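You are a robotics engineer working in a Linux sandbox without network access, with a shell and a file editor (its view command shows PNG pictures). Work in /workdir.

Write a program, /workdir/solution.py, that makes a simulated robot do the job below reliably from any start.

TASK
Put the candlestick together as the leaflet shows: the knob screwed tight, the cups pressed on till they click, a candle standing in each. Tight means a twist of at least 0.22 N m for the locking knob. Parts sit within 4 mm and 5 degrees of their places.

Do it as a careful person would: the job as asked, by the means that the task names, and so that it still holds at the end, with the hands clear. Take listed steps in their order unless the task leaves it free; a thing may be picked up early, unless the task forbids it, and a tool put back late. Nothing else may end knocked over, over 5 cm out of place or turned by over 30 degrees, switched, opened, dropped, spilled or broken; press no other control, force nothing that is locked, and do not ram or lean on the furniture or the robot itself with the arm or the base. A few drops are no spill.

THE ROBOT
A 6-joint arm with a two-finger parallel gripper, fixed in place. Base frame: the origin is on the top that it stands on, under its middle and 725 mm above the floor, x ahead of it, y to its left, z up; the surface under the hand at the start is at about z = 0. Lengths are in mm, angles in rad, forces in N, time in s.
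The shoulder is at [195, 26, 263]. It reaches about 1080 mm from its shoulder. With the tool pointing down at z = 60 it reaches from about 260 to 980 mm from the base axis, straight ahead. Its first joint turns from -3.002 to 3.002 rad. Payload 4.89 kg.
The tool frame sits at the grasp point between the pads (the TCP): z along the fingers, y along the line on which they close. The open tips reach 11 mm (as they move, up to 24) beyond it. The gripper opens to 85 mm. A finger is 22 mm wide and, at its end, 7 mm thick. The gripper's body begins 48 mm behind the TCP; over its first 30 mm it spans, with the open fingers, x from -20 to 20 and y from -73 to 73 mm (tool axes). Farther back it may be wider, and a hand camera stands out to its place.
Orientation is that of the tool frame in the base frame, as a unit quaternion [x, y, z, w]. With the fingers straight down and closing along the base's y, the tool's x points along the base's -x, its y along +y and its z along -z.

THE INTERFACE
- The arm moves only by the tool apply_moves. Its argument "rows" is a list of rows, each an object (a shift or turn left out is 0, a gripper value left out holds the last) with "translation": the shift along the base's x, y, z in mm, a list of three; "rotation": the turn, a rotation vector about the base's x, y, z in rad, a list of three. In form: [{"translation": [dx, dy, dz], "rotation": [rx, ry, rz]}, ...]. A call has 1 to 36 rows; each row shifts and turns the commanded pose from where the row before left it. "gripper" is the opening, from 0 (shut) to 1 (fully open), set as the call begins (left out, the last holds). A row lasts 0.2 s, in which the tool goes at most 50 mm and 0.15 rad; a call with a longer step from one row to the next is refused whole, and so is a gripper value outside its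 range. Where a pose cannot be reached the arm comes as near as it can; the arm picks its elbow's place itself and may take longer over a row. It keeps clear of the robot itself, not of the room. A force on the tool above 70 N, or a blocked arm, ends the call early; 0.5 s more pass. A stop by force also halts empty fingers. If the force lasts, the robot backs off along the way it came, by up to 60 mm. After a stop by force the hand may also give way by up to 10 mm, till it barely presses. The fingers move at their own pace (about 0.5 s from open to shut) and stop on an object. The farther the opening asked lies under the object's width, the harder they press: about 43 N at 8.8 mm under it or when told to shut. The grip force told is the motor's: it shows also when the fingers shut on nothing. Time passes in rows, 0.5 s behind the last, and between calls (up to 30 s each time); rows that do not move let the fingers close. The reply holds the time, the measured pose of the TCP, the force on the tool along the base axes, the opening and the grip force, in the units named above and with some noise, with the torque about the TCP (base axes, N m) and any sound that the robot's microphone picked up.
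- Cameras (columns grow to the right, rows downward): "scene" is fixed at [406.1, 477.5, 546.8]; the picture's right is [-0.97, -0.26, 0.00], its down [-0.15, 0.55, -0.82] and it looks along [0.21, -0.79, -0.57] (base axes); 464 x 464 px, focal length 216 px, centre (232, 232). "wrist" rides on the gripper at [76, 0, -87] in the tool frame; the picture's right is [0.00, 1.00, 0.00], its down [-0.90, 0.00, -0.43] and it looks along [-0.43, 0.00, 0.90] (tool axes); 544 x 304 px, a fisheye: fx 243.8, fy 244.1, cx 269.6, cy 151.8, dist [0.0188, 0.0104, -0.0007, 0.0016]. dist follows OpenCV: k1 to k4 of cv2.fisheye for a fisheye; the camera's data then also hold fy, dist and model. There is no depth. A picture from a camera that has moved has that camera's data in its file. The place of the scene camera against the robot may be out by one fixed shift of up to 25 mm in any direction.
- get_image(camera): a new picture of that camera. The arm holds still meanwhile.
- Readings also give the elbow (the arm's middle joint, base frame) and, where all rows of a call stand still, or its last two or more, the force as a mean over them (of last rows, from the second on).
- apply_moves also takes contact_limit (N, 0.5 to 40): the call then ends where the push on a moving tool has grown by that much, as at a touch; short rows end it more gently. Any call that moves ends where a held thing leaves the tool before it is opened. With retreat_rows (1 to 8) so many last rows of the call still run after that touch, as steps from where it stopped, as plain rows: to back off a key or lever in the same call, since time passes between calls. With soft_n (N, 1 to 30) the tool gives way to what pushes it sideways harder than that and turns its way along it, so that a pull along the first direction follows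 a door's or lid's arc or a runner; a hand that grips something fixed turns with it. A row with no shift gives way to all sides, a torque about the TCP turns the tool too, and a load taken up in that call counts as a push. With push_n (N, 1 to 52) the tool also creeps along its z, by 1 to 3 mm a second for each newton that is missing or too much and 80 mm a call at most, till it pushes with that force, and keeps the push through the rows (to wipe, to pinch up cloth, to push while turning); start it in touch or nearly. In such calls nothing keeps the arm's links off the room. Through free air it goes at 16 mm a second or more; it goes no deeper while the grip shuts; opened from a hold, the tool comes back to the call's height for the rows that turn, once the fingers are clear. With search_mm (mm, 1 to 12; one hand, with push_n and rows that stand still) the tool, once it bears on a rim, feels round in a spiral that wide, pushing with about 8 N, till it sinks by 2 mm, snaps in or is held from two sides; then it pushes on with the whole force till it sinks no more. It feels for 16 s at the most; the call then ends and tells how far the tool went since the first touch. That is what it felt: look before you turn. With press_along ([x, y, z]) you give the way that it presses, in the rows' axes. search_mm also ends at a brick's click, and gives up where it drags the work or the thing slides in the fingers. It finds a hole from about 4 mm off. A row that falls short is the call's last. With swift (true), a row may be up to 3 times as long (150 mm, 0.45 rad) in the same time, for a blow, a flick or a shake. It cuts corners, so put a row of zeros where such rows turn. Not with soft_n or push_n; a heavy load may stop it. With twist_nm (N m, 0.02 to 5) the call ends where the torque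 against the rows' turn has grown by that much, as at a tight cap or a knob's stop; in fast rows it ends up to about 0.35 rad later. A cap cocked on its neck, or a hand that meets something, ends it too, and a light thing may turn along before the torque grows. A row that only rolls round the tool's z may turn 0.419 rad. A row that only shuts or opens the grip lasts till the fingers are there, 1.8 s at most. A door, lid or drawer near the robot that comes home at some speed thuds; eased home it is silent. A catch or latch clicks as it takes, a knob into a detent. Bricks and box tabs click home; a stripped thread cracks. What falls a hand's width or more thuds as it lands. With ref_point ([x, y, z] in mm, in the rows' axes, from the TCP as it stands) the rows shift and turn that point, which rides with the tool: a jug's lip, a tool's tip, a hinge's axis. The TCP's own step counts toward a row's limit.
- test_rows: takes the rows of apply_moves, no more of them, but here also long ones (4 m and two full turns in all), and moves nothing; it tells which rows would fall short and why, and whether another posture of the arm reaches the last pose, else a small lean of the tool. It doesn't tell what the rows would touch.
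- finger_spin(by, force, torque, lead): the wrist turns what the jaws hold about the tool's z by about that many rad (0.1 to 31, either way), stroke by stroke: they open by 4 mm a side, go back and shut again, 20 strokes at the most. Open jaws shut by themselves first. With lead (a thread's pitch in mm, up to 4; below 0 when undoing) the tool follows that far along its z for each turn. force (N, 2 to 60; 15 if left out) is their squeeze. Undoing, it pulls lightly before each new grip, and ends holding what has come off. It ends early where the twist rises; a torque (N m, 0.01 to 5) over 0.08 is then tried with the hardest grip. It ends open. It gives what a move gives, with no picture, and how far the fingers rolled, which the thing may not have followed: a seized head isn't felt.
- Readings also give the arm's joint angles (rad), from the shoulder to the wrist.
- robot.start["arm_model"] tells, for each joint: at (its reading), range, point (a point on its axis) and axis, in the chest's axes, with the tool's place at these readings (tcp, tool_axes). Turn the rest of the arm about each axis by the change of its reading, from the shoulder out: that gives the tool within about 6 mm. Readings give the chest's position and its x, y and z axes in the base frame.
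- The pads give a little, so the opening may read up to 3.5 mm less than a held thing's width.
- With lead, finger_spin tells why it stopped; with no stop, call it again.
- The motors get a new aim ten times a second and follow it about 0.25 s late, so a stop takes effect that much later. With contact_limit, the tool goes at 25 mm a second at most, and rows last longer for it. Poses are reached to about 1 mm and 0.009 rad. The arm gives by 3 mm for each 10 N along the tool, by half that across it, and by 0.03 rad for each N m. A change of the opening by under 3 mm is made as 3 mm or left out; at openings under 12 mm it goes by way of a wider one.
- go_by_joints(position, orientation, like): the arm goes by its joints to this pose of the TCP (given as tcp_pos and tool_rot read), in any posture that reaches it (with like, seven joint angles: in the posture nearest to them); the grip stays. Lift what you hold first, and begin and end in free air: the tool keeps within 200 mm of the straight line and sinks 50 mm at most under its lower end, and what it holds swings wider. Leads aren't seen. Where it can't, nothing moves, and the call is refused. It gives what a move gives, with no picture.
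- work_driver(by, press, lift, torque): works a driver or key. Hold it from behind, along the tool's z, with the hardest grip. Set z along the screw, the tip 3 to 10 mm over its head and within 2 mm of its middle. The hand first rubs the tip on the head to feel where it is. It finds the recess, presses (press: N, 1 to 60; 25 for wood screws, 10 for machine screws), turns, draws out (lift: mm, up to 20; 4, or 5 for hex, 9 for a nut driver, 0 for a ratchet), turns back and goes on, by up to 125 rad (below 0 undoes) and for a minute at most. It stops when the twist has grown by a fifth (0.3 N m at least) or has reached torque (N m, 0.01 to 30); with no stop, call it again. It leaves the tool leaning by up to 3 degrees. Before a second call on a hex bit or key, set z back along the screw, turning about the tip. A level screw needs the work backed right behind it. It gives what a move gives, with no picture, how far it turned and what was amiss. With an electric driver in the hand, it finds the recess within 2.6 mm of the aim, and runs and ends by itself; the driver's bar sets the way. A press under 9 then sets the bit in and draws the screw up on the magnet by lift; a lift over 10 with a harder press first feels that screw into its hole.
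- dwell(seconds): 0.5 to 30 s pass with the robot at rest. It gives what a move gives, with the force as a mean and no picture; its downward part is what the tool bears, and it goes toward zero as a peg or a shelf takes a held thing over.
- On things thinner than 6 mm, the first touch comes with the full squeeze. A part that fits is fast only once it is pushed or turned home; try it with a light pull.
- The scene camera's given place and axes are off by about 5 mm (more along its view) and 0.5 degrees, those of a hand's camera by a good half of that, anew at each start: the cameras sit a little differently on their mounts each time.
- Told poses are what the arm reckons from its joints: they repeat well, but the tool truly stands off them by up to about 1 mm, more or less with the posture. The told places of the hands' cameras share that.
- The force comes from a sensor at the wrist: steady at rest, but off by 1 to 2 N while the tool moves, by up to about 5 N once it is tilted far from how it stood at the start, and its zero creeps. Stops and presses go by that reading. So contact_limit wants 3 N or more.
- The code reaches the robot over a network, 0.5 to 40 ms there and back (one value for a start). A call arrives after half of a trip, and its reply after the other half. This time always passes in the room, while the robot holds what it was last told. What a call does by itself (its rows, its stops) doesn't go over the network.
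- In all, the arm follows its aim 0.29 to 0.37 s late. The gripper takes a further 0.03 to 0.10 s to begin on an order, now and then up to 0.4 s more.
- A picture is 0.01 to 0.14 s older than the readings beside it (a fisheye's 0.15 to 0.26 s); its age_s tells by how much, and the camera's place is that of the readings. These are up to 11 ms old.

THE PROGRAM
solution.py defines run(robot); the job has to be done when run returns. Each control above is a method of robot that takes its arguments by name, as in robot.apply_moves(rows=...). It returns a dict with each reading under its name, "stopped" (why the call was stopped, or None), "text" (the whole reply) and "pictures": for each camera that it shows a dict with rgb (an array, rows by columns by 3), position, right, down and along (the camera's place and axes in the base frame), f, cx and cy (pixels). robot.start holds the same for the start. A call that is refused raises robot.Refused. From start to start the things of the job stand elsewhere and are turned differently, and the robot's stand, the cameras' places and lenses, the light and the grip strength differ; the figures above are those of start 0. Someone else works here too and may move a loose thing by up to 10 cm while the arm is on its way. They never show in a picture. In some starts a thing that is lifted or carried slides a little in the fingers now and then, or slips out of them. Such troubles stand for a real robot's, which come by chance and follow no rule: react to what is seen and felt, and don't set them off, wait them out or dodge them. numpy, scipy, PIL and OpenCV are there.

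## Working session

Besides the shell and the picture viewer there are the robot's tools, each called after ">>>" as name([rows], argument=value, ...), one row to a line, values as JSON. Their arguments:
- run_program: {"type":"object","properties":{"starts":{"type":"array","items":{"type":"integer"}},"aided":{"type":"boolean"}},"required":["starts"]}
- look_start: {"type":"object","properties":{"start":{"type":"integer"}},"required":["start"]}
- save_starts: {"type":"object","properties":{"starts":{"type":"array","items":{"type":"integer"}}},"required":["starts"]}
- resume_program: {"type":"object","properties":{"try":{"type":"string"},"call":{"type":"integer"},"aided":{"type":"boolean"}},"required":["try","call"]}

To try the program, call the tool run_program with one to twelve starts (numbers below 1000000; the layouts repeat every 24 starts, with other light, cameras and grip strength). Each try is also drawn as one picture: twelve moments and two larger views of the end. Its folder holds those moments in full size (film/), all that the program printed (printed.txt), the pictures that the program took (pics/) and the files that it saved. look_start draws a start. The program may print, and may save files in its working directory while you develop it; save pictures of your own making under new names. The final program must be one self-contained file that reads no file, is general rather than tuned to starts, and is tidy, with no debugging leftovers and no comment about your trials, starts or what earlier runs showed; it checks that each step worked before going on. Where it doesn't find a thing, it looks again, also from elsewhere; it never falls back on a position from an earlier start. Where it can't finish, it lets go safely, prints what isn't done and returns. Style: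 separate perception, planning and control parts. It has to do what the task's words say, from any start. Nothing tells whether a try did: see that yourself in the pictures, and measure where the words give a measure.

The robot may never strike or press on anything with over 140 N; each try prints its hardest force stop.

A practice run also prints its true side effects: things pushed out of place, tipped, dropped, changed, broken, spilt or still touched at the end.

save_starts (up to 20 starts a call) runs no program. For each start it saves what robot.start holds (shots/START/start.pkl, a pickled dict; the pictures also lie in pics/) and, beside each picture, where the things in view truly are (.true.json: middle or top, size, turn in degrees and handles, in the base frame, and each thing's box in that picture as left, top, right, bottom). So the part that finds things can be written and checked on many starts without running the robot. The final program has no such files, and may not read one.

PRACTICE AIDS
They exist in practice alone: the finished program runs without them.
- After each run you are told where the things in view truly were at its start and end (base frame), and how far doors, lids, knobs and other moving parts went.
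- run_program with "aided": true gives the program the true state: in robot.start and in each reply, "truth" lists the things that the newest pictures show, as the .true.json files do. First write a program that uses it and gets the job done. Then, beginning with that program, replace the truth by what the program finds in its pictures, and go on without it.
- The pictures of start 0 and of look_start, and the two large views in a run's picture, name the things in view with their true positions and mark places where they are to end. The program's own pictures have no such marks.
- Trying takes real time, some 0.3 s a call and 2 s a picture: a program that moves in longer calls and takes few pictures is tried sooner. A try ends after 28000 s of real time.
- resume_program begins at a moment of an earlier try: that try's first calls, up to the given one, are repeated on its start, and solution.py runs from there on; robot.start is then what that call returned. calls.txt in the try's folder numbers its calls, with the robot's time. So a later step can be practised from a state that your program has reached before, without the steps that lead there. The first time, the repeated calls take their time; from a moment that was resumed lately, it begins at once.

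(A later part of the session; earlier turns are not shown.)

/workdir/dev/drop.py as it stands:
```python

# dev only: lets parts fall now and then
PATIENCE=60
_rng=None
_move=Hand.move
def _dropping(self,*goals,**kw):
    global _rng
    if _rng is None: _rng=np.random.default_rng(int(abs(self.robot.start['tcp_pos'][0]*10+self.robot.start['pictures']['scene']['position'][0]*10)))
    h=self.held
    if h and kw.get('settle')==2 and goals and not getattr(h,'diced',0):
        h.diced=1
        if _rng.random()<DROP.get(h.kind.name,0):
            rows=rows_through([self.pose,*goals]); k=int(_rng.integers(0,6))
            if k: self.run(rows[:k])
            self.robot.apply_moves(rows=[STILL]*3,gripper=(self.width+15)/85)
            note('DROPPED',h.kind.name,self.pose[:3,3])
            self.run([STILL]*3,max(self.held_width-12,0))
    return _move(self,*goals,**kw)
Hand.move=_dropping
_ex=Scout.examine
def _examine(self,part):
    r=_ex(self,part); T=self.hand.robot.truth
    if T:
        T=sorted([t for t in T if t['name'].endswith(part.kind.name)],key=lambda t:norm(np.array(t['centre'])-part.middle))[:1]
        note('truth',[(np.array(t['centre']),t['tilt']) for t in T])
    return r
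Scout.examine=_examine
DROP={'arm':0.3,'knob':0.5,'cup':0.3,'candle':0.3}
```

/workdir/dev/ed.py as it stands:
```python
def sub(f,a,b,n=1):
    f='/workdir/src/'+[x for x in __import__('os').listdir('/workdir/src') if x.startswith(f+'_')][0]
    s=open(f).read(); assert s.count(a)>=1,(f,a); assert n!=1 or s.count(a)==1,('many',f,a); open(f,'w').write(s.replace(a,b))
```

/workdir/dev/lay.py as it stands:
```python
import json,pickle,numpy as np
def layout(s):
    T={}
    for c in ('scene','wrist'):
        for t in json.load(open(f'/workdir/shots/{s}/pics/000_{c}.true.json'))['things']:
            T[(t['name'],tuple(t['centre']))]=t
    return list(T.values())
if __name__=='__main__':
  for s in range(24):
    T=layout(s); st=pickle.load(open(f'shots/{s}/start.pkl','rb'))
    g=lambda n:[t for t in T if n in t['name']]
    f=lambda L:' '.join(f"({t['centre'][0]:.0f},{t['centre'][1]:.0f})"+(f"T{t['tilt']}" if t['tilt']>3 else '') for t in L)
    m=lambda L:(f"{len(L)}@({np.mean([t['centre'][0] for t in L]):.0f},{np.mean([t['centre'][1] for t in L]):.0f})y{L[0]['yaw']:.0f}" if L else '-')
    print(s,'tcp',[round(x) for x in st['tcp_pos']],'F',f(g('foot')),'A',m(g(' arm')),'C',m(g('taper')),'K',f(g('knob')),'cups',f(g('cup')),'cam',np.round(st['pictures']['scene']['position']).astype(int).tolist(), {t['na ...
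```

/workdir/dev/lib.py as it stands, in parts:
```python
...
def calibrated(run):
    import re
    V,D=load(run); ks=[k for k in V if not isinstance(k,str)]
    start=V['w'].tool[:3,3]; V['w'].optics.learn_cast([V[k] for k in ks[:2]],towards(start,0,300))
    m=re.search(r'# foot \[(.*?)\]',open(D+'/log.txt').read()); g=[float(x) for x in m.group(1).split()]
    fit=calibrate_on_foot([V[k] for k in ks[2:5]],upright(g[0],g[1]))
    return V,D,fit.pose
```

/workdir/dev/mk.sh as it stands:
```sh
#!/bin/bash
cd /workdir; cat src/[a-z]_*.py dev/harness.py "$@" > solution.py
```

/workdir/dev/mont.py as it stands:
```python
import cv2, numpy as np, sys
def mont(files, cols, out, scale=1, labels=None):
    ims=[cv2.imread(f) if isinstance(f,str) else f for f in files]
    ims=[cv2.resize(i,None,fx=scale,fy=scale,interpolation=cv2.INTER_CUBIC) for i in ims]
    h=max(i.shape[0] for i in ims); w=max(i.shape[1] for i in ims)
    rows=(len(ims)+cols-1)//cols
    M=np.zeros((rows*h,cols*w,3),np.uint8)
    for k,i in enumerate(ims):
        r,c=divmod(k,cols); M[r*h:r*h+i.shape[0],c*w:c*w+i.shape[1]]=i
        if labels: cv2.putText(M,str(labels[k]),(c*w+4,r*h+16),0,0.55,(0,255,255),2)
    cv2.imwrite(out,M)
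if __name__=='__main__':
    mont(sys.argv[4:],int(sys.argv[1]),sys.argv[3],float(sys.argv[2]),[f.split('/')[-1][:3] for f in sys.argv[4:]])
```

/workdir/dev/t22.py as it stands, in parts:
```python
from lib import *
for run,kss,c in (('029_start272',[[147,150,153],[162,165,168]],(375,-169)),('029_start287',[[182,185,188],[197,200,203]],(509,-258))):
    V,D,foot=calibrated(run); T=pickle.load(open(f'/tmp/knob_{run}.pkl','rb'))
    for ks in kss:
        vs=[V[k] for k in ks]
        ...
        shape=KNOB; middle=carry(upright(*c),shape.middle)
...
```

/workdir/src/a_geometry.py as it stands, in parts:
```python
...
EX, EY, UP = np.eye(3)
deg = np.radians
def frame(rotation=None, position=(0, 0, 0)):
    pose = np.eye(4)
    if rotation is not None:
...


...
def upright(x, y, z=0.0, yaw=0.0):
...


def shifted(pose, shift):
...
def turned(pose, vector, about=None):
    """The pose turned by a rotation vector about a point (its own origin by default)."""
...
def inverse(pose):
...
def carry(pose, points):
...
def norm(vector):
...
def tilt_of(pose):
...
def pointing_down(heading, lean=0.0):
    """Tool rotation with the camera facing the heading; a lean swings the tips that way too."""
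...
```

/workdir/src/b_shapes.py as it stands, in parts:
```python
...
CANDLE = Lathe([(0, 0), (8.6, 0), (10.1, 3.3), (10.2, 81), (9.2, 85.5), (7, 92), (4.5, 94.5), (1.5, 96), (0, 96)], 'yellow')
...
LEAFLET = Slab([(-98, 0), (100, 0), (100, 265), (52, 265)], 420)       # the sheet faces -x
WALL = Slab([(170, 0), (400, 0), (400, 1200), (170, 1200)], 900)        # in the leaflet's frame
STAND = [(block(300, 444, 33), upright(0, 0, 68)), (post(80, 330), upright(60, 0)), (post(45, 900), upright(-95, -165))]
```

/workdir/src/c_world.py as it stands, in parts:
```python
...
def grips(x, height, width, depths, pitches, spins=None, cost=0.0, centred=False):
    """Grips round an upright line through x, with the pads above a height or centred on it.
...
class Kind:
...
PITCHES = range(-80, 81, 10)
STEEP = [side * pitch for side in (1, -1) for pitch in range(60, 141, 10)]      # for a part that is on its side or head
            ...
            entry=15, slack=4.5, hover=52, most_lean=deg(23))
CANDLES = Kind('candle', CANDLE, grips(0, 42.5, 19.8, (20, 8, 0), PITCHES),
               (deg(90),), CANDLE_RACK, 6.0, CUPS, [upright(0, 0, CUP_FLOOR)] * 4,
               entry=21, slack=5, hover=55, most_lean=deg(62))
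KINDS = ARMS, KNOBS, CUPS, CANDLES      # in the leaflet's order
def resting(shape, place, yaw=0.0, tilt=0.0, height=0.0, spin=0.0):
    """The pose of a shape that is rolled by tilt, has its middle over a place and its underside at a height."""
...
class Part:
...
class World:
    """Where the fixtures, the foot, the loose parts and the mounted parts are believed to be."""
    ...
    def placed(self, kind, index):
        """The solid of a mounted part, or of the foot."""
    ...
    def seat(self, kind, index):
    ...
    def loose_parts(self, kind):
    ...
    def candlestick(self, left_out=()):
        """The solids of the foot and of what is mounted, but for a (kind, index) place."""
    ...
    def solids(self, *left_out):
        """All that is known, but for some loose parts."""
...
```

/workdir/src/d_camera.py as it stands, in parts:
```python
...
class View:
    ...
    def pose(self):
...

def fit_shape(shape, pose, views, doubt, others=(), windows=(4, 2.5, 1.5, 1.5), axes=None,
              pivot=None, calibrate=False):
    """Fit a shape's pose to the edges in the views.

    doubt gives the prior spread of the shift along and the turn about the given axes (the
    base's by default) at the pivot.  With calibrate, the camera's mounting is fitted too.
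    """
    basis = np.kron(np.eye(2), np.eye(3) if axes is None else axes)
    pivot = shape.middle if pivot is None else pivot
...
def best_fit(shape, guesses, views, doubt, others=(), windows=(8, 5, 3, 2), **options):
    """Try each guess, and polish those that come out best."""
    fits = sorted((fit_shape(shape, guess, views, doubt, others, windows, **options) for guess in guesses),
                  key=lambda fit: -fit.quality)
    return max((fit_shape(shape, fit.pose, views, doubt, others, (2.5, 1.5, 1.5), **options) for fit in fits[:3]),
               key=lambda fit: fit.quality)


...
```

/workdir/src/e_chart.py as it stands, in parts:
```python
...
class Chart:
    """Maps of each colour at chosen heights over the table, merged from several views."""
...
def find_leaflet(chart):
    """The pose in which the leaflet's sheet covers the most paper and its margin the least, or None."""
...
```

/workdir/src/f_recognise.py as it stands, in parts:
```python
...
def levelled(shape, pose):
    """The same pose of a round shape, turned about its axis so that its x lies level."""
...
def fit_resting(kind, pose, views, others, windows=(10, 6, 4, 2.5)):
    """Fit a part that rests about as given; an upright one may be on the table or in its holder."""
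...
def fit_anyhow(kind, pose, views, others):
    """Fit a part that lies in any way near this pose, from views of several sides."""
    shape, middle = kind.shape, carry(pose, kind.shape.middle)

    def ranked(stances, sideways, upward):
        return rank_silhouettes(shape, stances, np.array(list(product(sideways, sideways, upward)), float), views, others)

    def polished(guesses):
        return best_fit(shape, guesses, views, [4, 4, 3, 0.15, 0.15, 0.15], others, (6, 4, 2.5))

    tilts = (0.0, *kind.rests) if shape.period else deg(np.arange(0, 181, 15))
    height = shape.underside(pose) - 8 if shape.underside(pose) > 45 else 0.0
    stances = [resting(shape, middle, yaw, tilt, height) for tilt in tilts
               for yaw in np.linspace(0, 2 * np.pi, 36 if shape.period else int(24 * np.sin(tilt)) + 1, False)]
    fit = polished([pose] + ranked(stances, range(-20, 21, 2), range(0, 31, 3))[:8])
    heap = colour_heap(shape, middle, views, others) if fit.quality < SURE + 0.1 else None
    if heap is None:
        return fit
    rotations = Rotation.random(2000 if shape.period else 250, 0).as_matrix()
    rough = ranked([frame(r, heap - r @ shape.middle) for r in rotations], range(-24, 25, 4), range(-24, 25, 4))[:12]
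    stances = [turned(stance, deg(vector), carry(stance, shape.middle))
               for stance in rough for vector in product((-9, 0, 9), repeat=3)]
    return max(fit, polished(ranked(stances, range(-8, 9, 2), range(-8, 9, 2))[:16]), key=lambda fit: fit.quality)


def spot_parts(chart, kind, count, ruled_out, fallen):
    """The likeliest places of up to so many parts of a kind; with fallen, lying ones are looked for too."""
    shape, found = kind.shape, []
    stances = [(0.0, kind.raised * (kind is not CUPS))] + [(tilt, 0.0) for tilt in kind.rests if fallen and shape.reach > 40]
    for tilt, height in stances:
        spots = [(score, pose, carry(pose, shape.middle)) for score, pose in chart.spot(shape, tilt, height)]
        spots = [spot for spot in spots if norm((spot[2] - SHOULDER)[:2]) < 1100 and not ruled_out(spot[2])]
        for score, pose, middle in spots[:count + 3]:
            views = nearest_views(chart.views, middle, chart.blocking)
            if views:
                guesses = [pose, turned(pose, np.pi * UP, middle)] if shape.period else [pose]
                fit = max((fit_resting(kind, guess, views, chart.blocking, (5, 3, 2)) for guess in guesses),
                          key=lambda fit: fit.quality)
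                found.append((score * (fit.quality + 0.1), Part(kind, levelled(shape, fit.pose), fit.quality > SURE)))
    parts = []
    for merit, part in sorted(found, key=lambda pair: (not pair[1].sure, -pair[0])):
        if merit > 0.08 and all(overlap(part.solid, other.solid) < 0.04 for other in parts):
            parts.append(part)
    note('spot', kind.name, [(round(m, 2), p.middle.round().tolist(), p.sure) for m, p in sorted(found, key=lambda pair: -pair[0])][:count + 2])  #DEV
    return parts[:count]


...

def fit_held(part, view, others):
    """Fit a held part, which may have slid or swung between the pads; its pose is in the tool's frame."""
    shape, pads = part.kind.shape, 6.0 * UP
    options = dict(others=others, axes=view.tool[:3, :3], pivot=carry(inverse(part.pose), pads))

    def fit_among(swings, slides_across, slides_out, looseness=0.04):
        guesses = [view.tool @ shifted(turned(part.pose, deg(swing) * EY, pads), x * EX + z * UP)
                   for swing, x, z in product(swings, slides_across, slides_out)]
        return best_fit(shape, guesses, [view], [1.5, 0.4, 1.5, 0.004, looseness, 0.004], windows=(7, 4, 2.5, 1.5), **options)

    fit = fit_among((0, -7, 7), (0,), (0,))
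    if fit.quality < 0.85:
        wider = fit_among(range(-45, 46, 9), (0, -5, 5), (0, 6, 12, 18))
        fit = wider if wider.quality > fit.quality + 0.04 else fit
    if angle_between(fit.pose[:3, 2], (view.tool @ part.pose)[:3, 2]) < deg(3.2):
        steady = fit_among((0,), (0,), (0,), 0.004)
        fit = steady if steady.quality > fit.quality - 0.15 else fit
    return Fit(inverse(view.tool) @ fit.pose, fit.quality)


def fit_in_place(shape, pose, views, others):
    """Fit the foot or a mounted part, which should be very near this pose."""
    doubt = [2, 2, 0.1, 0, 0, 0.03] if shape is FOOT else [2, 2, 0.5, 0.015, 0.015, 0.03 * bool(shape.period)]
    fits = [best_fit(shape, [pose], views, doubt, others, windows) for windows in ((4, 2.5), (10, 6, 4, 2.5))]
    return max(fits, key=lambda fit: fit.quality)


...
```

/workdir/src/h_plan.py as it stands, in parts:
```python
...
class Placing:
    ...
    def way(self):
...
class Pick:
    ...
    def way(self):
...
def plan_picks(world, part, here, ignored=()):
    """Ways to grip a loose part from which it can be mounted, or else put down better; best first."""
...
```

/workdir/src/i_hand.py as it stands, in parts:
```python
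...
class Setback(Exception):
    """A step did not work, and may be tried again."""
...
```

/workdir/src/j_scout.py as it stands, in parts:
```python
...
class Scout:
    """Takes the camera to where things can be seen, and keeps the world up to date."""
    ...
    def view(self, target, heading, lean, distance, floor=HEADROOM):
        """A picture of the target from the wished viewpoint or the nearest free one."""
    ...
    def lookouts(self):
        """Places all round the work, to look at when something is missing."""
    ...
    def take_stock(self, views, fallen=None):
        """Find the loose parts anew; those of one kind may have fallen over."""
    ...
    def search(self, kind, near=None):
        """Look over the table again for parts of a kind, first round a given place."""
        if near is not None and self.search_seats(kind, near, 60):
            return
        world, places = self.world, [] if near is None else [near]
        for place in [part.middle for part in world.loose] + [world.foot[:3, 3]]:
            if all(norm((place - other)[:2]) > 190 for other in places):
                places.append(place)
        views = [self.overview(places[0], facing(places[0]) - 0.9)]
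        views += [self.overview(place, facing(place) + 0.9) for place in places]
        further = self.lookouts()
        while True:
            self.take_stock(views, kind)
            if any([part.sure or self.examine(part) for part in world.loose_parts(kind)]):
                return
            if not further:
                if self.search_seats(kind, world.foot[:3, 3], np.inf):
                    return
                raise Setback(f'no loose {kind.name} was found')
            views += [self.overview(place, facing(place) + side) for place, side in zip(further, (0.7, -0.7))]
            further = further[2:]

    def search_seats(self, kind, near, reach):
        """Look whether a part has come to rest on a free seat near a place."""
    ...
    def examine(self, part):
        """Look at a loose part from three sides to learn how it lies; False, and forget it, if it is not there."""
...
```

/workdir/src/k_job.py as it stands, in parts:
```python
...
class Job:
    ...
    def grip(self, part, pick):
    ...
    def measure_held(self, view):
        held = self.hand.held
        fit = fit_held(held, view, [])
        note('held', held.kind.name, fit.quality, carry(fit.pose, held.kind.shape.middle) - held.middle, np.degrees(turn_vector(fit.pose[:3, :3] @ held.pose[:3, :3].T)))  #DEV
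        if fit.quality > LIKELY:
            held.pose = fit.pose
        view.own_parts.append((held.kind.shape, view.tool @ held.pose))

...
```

```bash
cd /workdir/dev; python3 - <<'EOF'
from ed import sub
sub('f','''def colour_evidence(shape, view, others):''','''def end_for_end(shape, pose):
    """The pose with the shape turned over about its middle: a candle looks much the same that way."""
    return turned(pose, np.pi * pose[:3, 0], carry(pose, shape.middle))


def colour_evidence(shape, view, others):''')
EOF
cat > t25.py <<'EOF'
from lib import *
import re
V,D,foot=calibrated('029_start281')
vs=[V[k] for k in (637,640,643)]
f=fit_anyhow(CANDLES,upright(453,-468),vs,[]); print(f.quality,carry(f.pose,CANDLE.middle),f.pose[:3,2])
g=best_fit(CANDLE,[end_for_end(CANDLE,f.pose)],vs,[4,4,3,.15,.15,.15],[],(6,4,2.5)); print('flipped',g.quality)
for k in (646,):
    print('pick',[fit_resting(CANDLES,p,[V[k]],[]).quality for p in (f.pose,end_for_end(CANDLE,f.pose))])
for run in ('029_start281','029_start282','028_start240','028_start241','026_start231'):
    V,D,foot=calibrated(run); n=0; out=[]
    for l in open(D+'/log.txt'):
        m=re.match(r'\[(\d+)\]',l)
        if m: n=int(m.group(1))
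        m=re.match(r'   # pick candle \(0 (\d+) (-?\d+)',l)
        if m: fam=(int(m.group(1)),int(m.group(2))); pv=V[n]
        if l.startswith('   # held candle'):
            v=V[n]; gs=[g for g in CANDLES.grips if g.family[1:3]==fam]
            held=inverse(gs[0].pose); part=Part(CANDLES,held)
            a=fit_held(part,v,[]); b=fit_held(Part(CANDLES,end_for_end(CANDLE,held)),v,[])
            out.append(f'{n}{fam}:{a.quality:.2f}/{b.quality:.2f}')
    print(run,*out,flush=True)
EOF
python3 t25.py
```

```text
0.9545454545454546 [ 453.67 -469.04    9.55] [-0.39  0.92  0.01]
flipped 0.7457627118644068
pick [0.926829268292683, 0.7692307692307693]
029_start281 517(20, 0):0.86/0.74 574(20, 0):0.90/0.73 588(20, 0):0.91/0.75 627(0, -70):0.66/0.84 652(0, -70):0.91/0.70 665(20, 0):0.84/0.69
029_start282 446(20, 0):0.88/0.75 460(20, 0):0.79/0.63 494(0, 50):0.54/0.75 497(0, 50):0.62/0.81 511(20, 0):0.86/0.78
028_start240 224(20, 0):0.90/0.73 238(20, 0):0.85/0.50 252(20, 0):0.82/0.69 266(20, 30):0.92/0.76
028_start241 288(20, 0):0.86/0.74 302(20, 0):0.83/0.68 316(20, 0):0.78/0.59 330(8, -20):0.64/0.61
026_start231 214(20, 0):0.78/0.68 228(20, 0):0.74/0.68 242(20, 0):0.68/0.61 256(20, -10):0.82/0.76
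```

```bash
cd /workdir/dev; python3 - <<'EOF'
from ed import sub
sub('f','''def end_for_end(shape, pose):
    """The pose with the shape turned over about its middle: a candle looks much the same that way."""
    return turned(pose, np.pi * pose[:3, 0], carry(pose, shape.middle))
''','''def either_way_up(shape, fit, fit_from, margin):
    """This fit or, if it is better by a margin, the fit of a candle turned end for end."""
    if shape is not CANDLE:
        return fit
    other = fit_from(turned(fit.pose, np.pi * fit.pose[:3, 0], carry(fit.pose, shape.middle)))
    return other if other.quality > fit.quality + margin else fit
''')
sub('f','''    if heap is None:
        return fit
    rotations = Rotation.random(2000 if shape.period else 250, 0).as_matrix()
    rough = ranked([frame(r, heap - r @ shape.middle) for r in rotations], range(-24, 25, 4), range(-24, 25, 4))[:12]
    stances = [turned(stance, deg(vector), carry(stance, shape.middle))
               for stance in rough for vector in product((-9, 0, 9), repeat=3)]
    return max(fit, polished(ranked(stances, range(-8, 9, 2), range(-8, 9, 2))[:16]), key=lambda fit: fit.quality)
''','''    if heap is not None:
        rotations = Rotation.random(2000 if shape.period else 250, 0).as_matrix()
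        stances = [frame(rotation, heap - rotation @ shape.middle) for rotation in rotations]
        stances = [turned(stance, deg(vector), carry(stance, shape.middle))
                   for stance in ranked(stances, range(-24, 25, 4), range(-24, 25, 4))[:12]
                   for vector in product((-9, 0, 9), repeat=3)]
        fit = best_of([fit, polished(ranked(stances, range(-8, 9, 2), range(-8, 9, 2))[:16])])
    return either_way_up(shape, fit, lambda guess: polished([guess]), 0.0)
''')
sub('f','''                guesses = [pose, turned(pose, np.pi * UP, middle)] if shape.period else [pose]
                fit = max((fit_resting(kind, guess, views, chart.blocking, (5, 3, 2)) for guess in guesses),
                          key=lambda fit: fit.quality)
''','''                guesses = [pose, turned(pose, np.pi * UP, middle)] if shape.period or tilt else [pose]
                fit = best_of(fit_resting(kind, guess, views, chart.blocking, (5, 3, 2)) for guess in guesses)
''')
sub('f','''    fits = [best_fit(shape, [pose], views, doubt, others, windows) for windows in ((4, 2.5), (10, 6, 4, 2.5))]
    return max(fits, key=lambda fit: fit.quality)
''','''
    def fit_from(guess):
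        return best_of(best_fit(shape, [guess], views, doubt, others, windows) for windows in ((4, 2.5), (10, 6, 4, 2.5)))

    return either_way_up(shape, fit_from(pose), fit_from, 0.05)
''')
sub('d','''def fit_shape(shape, pose, views''','''def best_of(fits):
    return max(fits, key=lambda fit: fit.quality)


def fit_shape(shape, pose, views''')
sub('d','''    return max((fit_shape(shape, fit.pose, views, doubt, others, (2.5, 1.5, 1.5), **options) for fit in fits[:3]),
               key=lambda fit: fit.quality)''','''    return best_of(fit_shape(shape, fit.pose, views, doubt, others, (2.5, 1.5, 1.5), **options) for fit in fits[:3])''')
sub('f','''def fit_held(part, view, others):
    """Fit a held part, which may have slid or swung between the pads; its pose is in the tool's frame."""
    shape, pads = part.kind.shape, 6.0 * UP
    options = dict(others=others, axes=view.tool[:3, :3], pivot=carry(inverse(part.pose), pads))
''','''def fit_held(shape, held, view):
    """Fit a held part, which may have slid or swung between the pads; its pose is in the tool's frame."""
    pads = 6.0 * UP
    options = dict(axes=view.tool[:3, :3], pivot=carry(inverse(held), pads))
''')
sub('f','''shifted(turned(part.pose, deg(swing) * EY, pads)''','''shifted(turned(held, deg(swing) * EY, pads)''')
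sub('f','''(view.tool @ part.pose)[:3, 2]) < deg(3.2)''','''(view.tool @ held)[:3, 2]) < deg(3.2)''')
sub('k','''        held = self.hand.held
        fit = fit_held(held, view, [])
''','''        held, shape = self.hand.held, self.hand.held.kind.shape
        fit = fit_held(shape, held.pose, view)
        if fit.quality < 0.8:
            fit = either_way_up(shape, fit, lambda guess: fit_held(shape, guess, view), 0.1)
''')
sub('k','''        view.own_parts.append((held.kind.shape, view.tool @ held.pose))''','''        view.own_parts.append((shape, view.tool @ held.pose))''')
sub('c','''CANDLES = Kind('candle', CANDLE, grips(0, 42.5, 19.8, (20, 8, 0), PITCHES),''','''CANDLES = Kind('candle', CANDLE,
               grips(0, 42.5, 19.8, (20, 8, 0), PITCHES) + grips(0, 35.0, 19.8, (15, 0), STEEP, cost=90, centred=True),''')
# searching
sub('j','''        """Look over the table again for parts of a kind, first round a given place."""
        if near is not None and self.search_seats(kind, near, 60):
            return
''','''        """Look over the table again for parts of a kind, first round a given place; True if one is found."""
        if near is not None and self.search_seats(kind, near, 60):
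            return True
''')
sub('j','''        further = self.lookouts()
        while True:
            self.take_stock(views, kind)
            if any([part.sure or self.examine(part) for part in world.loose_parts(kind)]):
                return
            if not further:
                if self.search_seats(kind, world.foot[:3, 3], np.inf):
                    return
                raise Setback(f'no loose {kind.name} was found')
''','''        further, self.misses = self.lookouts(), []
        while True:
            self.take_stock(views, kind)
            if any([part.sure and tilt_of(part.pose) < 0.3 or self.examine(part) for part in world.loose_parts(kind)]):
                return True
            if not further:
                return self.search_seats(kind, world.foot[:3, 3], np.inf)
''')
EOF
grep -n "misses" ../src/*.py
```

```text
../src/d_camera.py:200:        misses = ((self.targets - pixels) * self.normals).sum(1)
../src/d_camera.py:201:        return misses, np.c_[world, np.cross(points - pivot, world)], -np.c_[rate, np.cross(local, rate)]
../src/d_camera.py:233:            misses, by_shape, by_camera = map(np.concatenate, zip(*(e.linearise(pose, about) for e in edges)))
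../src/d_camera.py:235:            weights = strength / (1 + (misses / scale) ** 2) / 0.7 ** 2
../src/d_camera.py:237:                                            rates.T @ (weights * misses) - total / spread)
../src/d_camera.py:243:    share = np.sum((np.abs(misses) < 0.8) & (strength > 0.1)) / (len(misses) + 4)
../src/j_scout.py:21:        self.misses = []        # (kind, place) where a close look showed no such part
../src/j_scout.py:139:                return sum(other is kind and norm((place - missed)[:2]) < 25 for other, missed in self.misses) > 1
../src/j_scout.py:164:        further, self.misses = self.lookouts(), []
../src/j_scout.py:187:        views = self.views_round(part.middle, 230, twist=0.8 * (len(self.misses) % 2))
../src/j_scout.py:197:            self.misses.append((kind, part.middle))
```

```bash
cd /workdir/dev; python3 - <<'EOF'
from ed import sub
sub('j','''        further, self.misses = self.lookouts(), []
''','''        further = self.lookouts()
''')
sub('j','''            if not further:
                return self.search_seats''','''            if not further:
                self.misses = []
                return self.search_seats''')
sub('j','''        self.misses = []        # (kind, place) where a close look showed no such part
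''','''        self.misses = []        # (kind, place) where a close look showed no such part
        self.twists = deque([0.0, 0.8, -0.5])       # after a miss, the next close look is from other sides
''')
sub('j','''twist=0.8 * (len(self.misses) % 2))''','''self.twists[0])''')
sub('j','''            self.misses.append((kind, part.middle))
''','''            self.misses.append((kind, part.middle))
            self.twists.rotate(-1)
''')
sub('a','''import re
''','''import re
from collections import deque
''')
sub('i','''class Setback(Exception):''','''class Failure(Exception):
    """The job cannot go on."""


class Setback(Exception):''')
sub('k','''            raise Setback(failure)''','''            raise Failure(failure)''')
sub('k','''raise Setback(f'too much went wrong''','''raise Failure(f'too much went wrong''')
sub('k','''            self.scout.search(part.kind, part.middle)
        elif not hand.held and not loose:
            self.scout.search(kind)
''','''            self.search(part.kind, part.middle)
        elif not hand.held and not loose:
            self.search(kind)
''')
sub('k','''    def fetch(self, part):''','''    def search(self, kind, near=None):
        if not any(self.scout.search(kind, place) for place in (near, None, None)):
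            raise Failure(f'no loose {kind.name} was found')

    def fetch(self, part):''')
EOF
python3 t22.py | grep -v "^\["; cat > t26.py <<'EOF'
from lib import *
V,D,foot=calibrated('029_start282')
w=World(); w.foot=foot
for kind in KINDS:
    for i in range(len(kind.seats)): w.mounted[kind,i]=inverse(foot)@w.seat(kind,i)
ks=[k for k in V if not isinstance(k,str)]
S=Scout(None,w); vs=[V[k] for k in ks[-3:]]
i=min(range(4),key=lambda i:norm(w.placed(CANDLES,i)[1][:2,3]-[627,-288])); seat=w.placed(CANDLES,i)[1]
f=fit_in_place(CANDLE,seat,[V[502]],w.candlestick((CANDLES,i))); print(f.quality,np.degrees(tilt_of(f.pose)))
w.mounted.pop((CANDLES,i))
f=fit_anyhow(CANDLES,seat,vs,w.solids()); print(f.quality,np.degrees(tilt_of(f.pose)),carry(f.pose,CANDLE.middle))
mounted=dict(w.mounted)
L=find_leaflet(Chart([V[k] for k in ks[:8]],STAND)); w.fixtures.update({LEAFLET:L,WALL:L})
S.take_stock([V[k] for k in ks[:8]]); w.loose=[]
p=Part(CANDLES,levelled(CANDLE,f.pose)); w.loose=[p]
here=frame(pointing_down(0),(450,-200,300))
t=time.time(); P=plan_picks(w,p,here); print(time.time()-t,len(P),[(round(q.cost),q.grip.family) for q in P[:5]])
p=Part(CANDLES,resting(CANDLE,(336,-319),1.0,deg(90))); w.loose=[p]
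t=time.time(); P=plan_picks(w,p,here); print(time.time()-t,len(P),[(round(q.cost),q.grip.family) for q in P[:5]])
p=Part(CANDLES,resting(CANDLE,(336,-319),1.0,0)); w.loose=[p]
t=time.time(); P=plan_picks(w,p,here); print(time.time()-t,len(P),[(round(q.cost),q.grip.family) for q in P[:5]])
EOF
python3 t26.py
```

```text
1.3 0.79 [-0.03 -0.   -0.16] 0.1148368383849399
1.3 0.86 [-0.01 -0.    0.17] 0.10031265853322349
1.3 0.83 [-0.24 -0.04  0.24] 0.3884171275447198
1.2 0.81 [ 0.16  0.22 -0.02] 0.6465209209598628
0.9206349206349206 179.41925045784106
0.8174603174603174 174.50782319708063 [ 627.52 -290.22  163.97]
0.8385834693908691 175 [(295, (0, 0, -120, None, 19.8)), (296, (0, 0, -120, None, 19.8)), (297, (0, 0, -120, None, 19.8)), (299, (0, 0, -120, None, 19.8)), (299, (0, 0, 120, None, 19.8))]
0.7352406978607178 34 [(145, (0, 0, -70, None, 19.8)), (172, (0, 0, -70, None, 19.8)), (210, (0, 0, -70, None, 19.8)), (238, (0, 0, -70, None, 19.8)), (365, (0, 0, 70, None, 19.8))]
0.7440967559814453 293 [(0, (0, 20, 0, None, 19.8)), (0, (0, 20, 0, None, 19.8)), (1, (0, 20, 0, None, 19.8)), (1, (0, 20, 0, None, 19.8)), (1, (0, 20, 0, None, 19.8))]
```

```bash
cd /workdir; cat dev/chk.py; dev/mk.sh dev/drop.py; python3 -c "import solution"
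```

```text
import sys,re,glob
for D in sorted(glob.glob(f'/workdir/runs/{sys.argv[1]}*')):
    L=open(D+'/log.txt').read().split('\n')
    heard=[re.search(r'heard:[^|]*',l).group(0) for l in L if 'heard:' in l]
    snaps=sum('snap' in h or 'click' in h for h in heard); other=[h for h in heard if not('snap' in h or 'click' in h)]
    spin=[re.search(r'stopped=(.*?)(\||$)',l).group(1)[:110] for l in L if 'finger_spin' in l]
    N=[l[5:] for l in L if l.startswith('   # ')]
    q=lambda key,i:[float(n.split()[i]) for n in N if n.startswith(key)]
    ins=sum(n.startswith('insert') for n in N)
    F=max(max(abs(float(x)) for x in re.search(r'F=\[(.*?)\]',l).group(1).split(',')) for l in L if ' F=[' in l)
    print(D.split('/')[-1],'snaps',snaps,'other',other,'inserts',ins,'exam',sum(n.startswith('examined') for n in N),'down',sum(n.startswith('put down') for n in N),'foot',len(q('foot',4)),'minq held %.2f carrier %.2f confirm %.2f'%(min(q('held',2),default=0),min(q('carrier',2),default=0),min(q('confirm',3),default=0)),'Fmax',F,'knob',q('knob',1),[n[8:] for n in N if n.startswith('SETBACK')])
    if '-v' in sys.argv: print('    ',spin)
```

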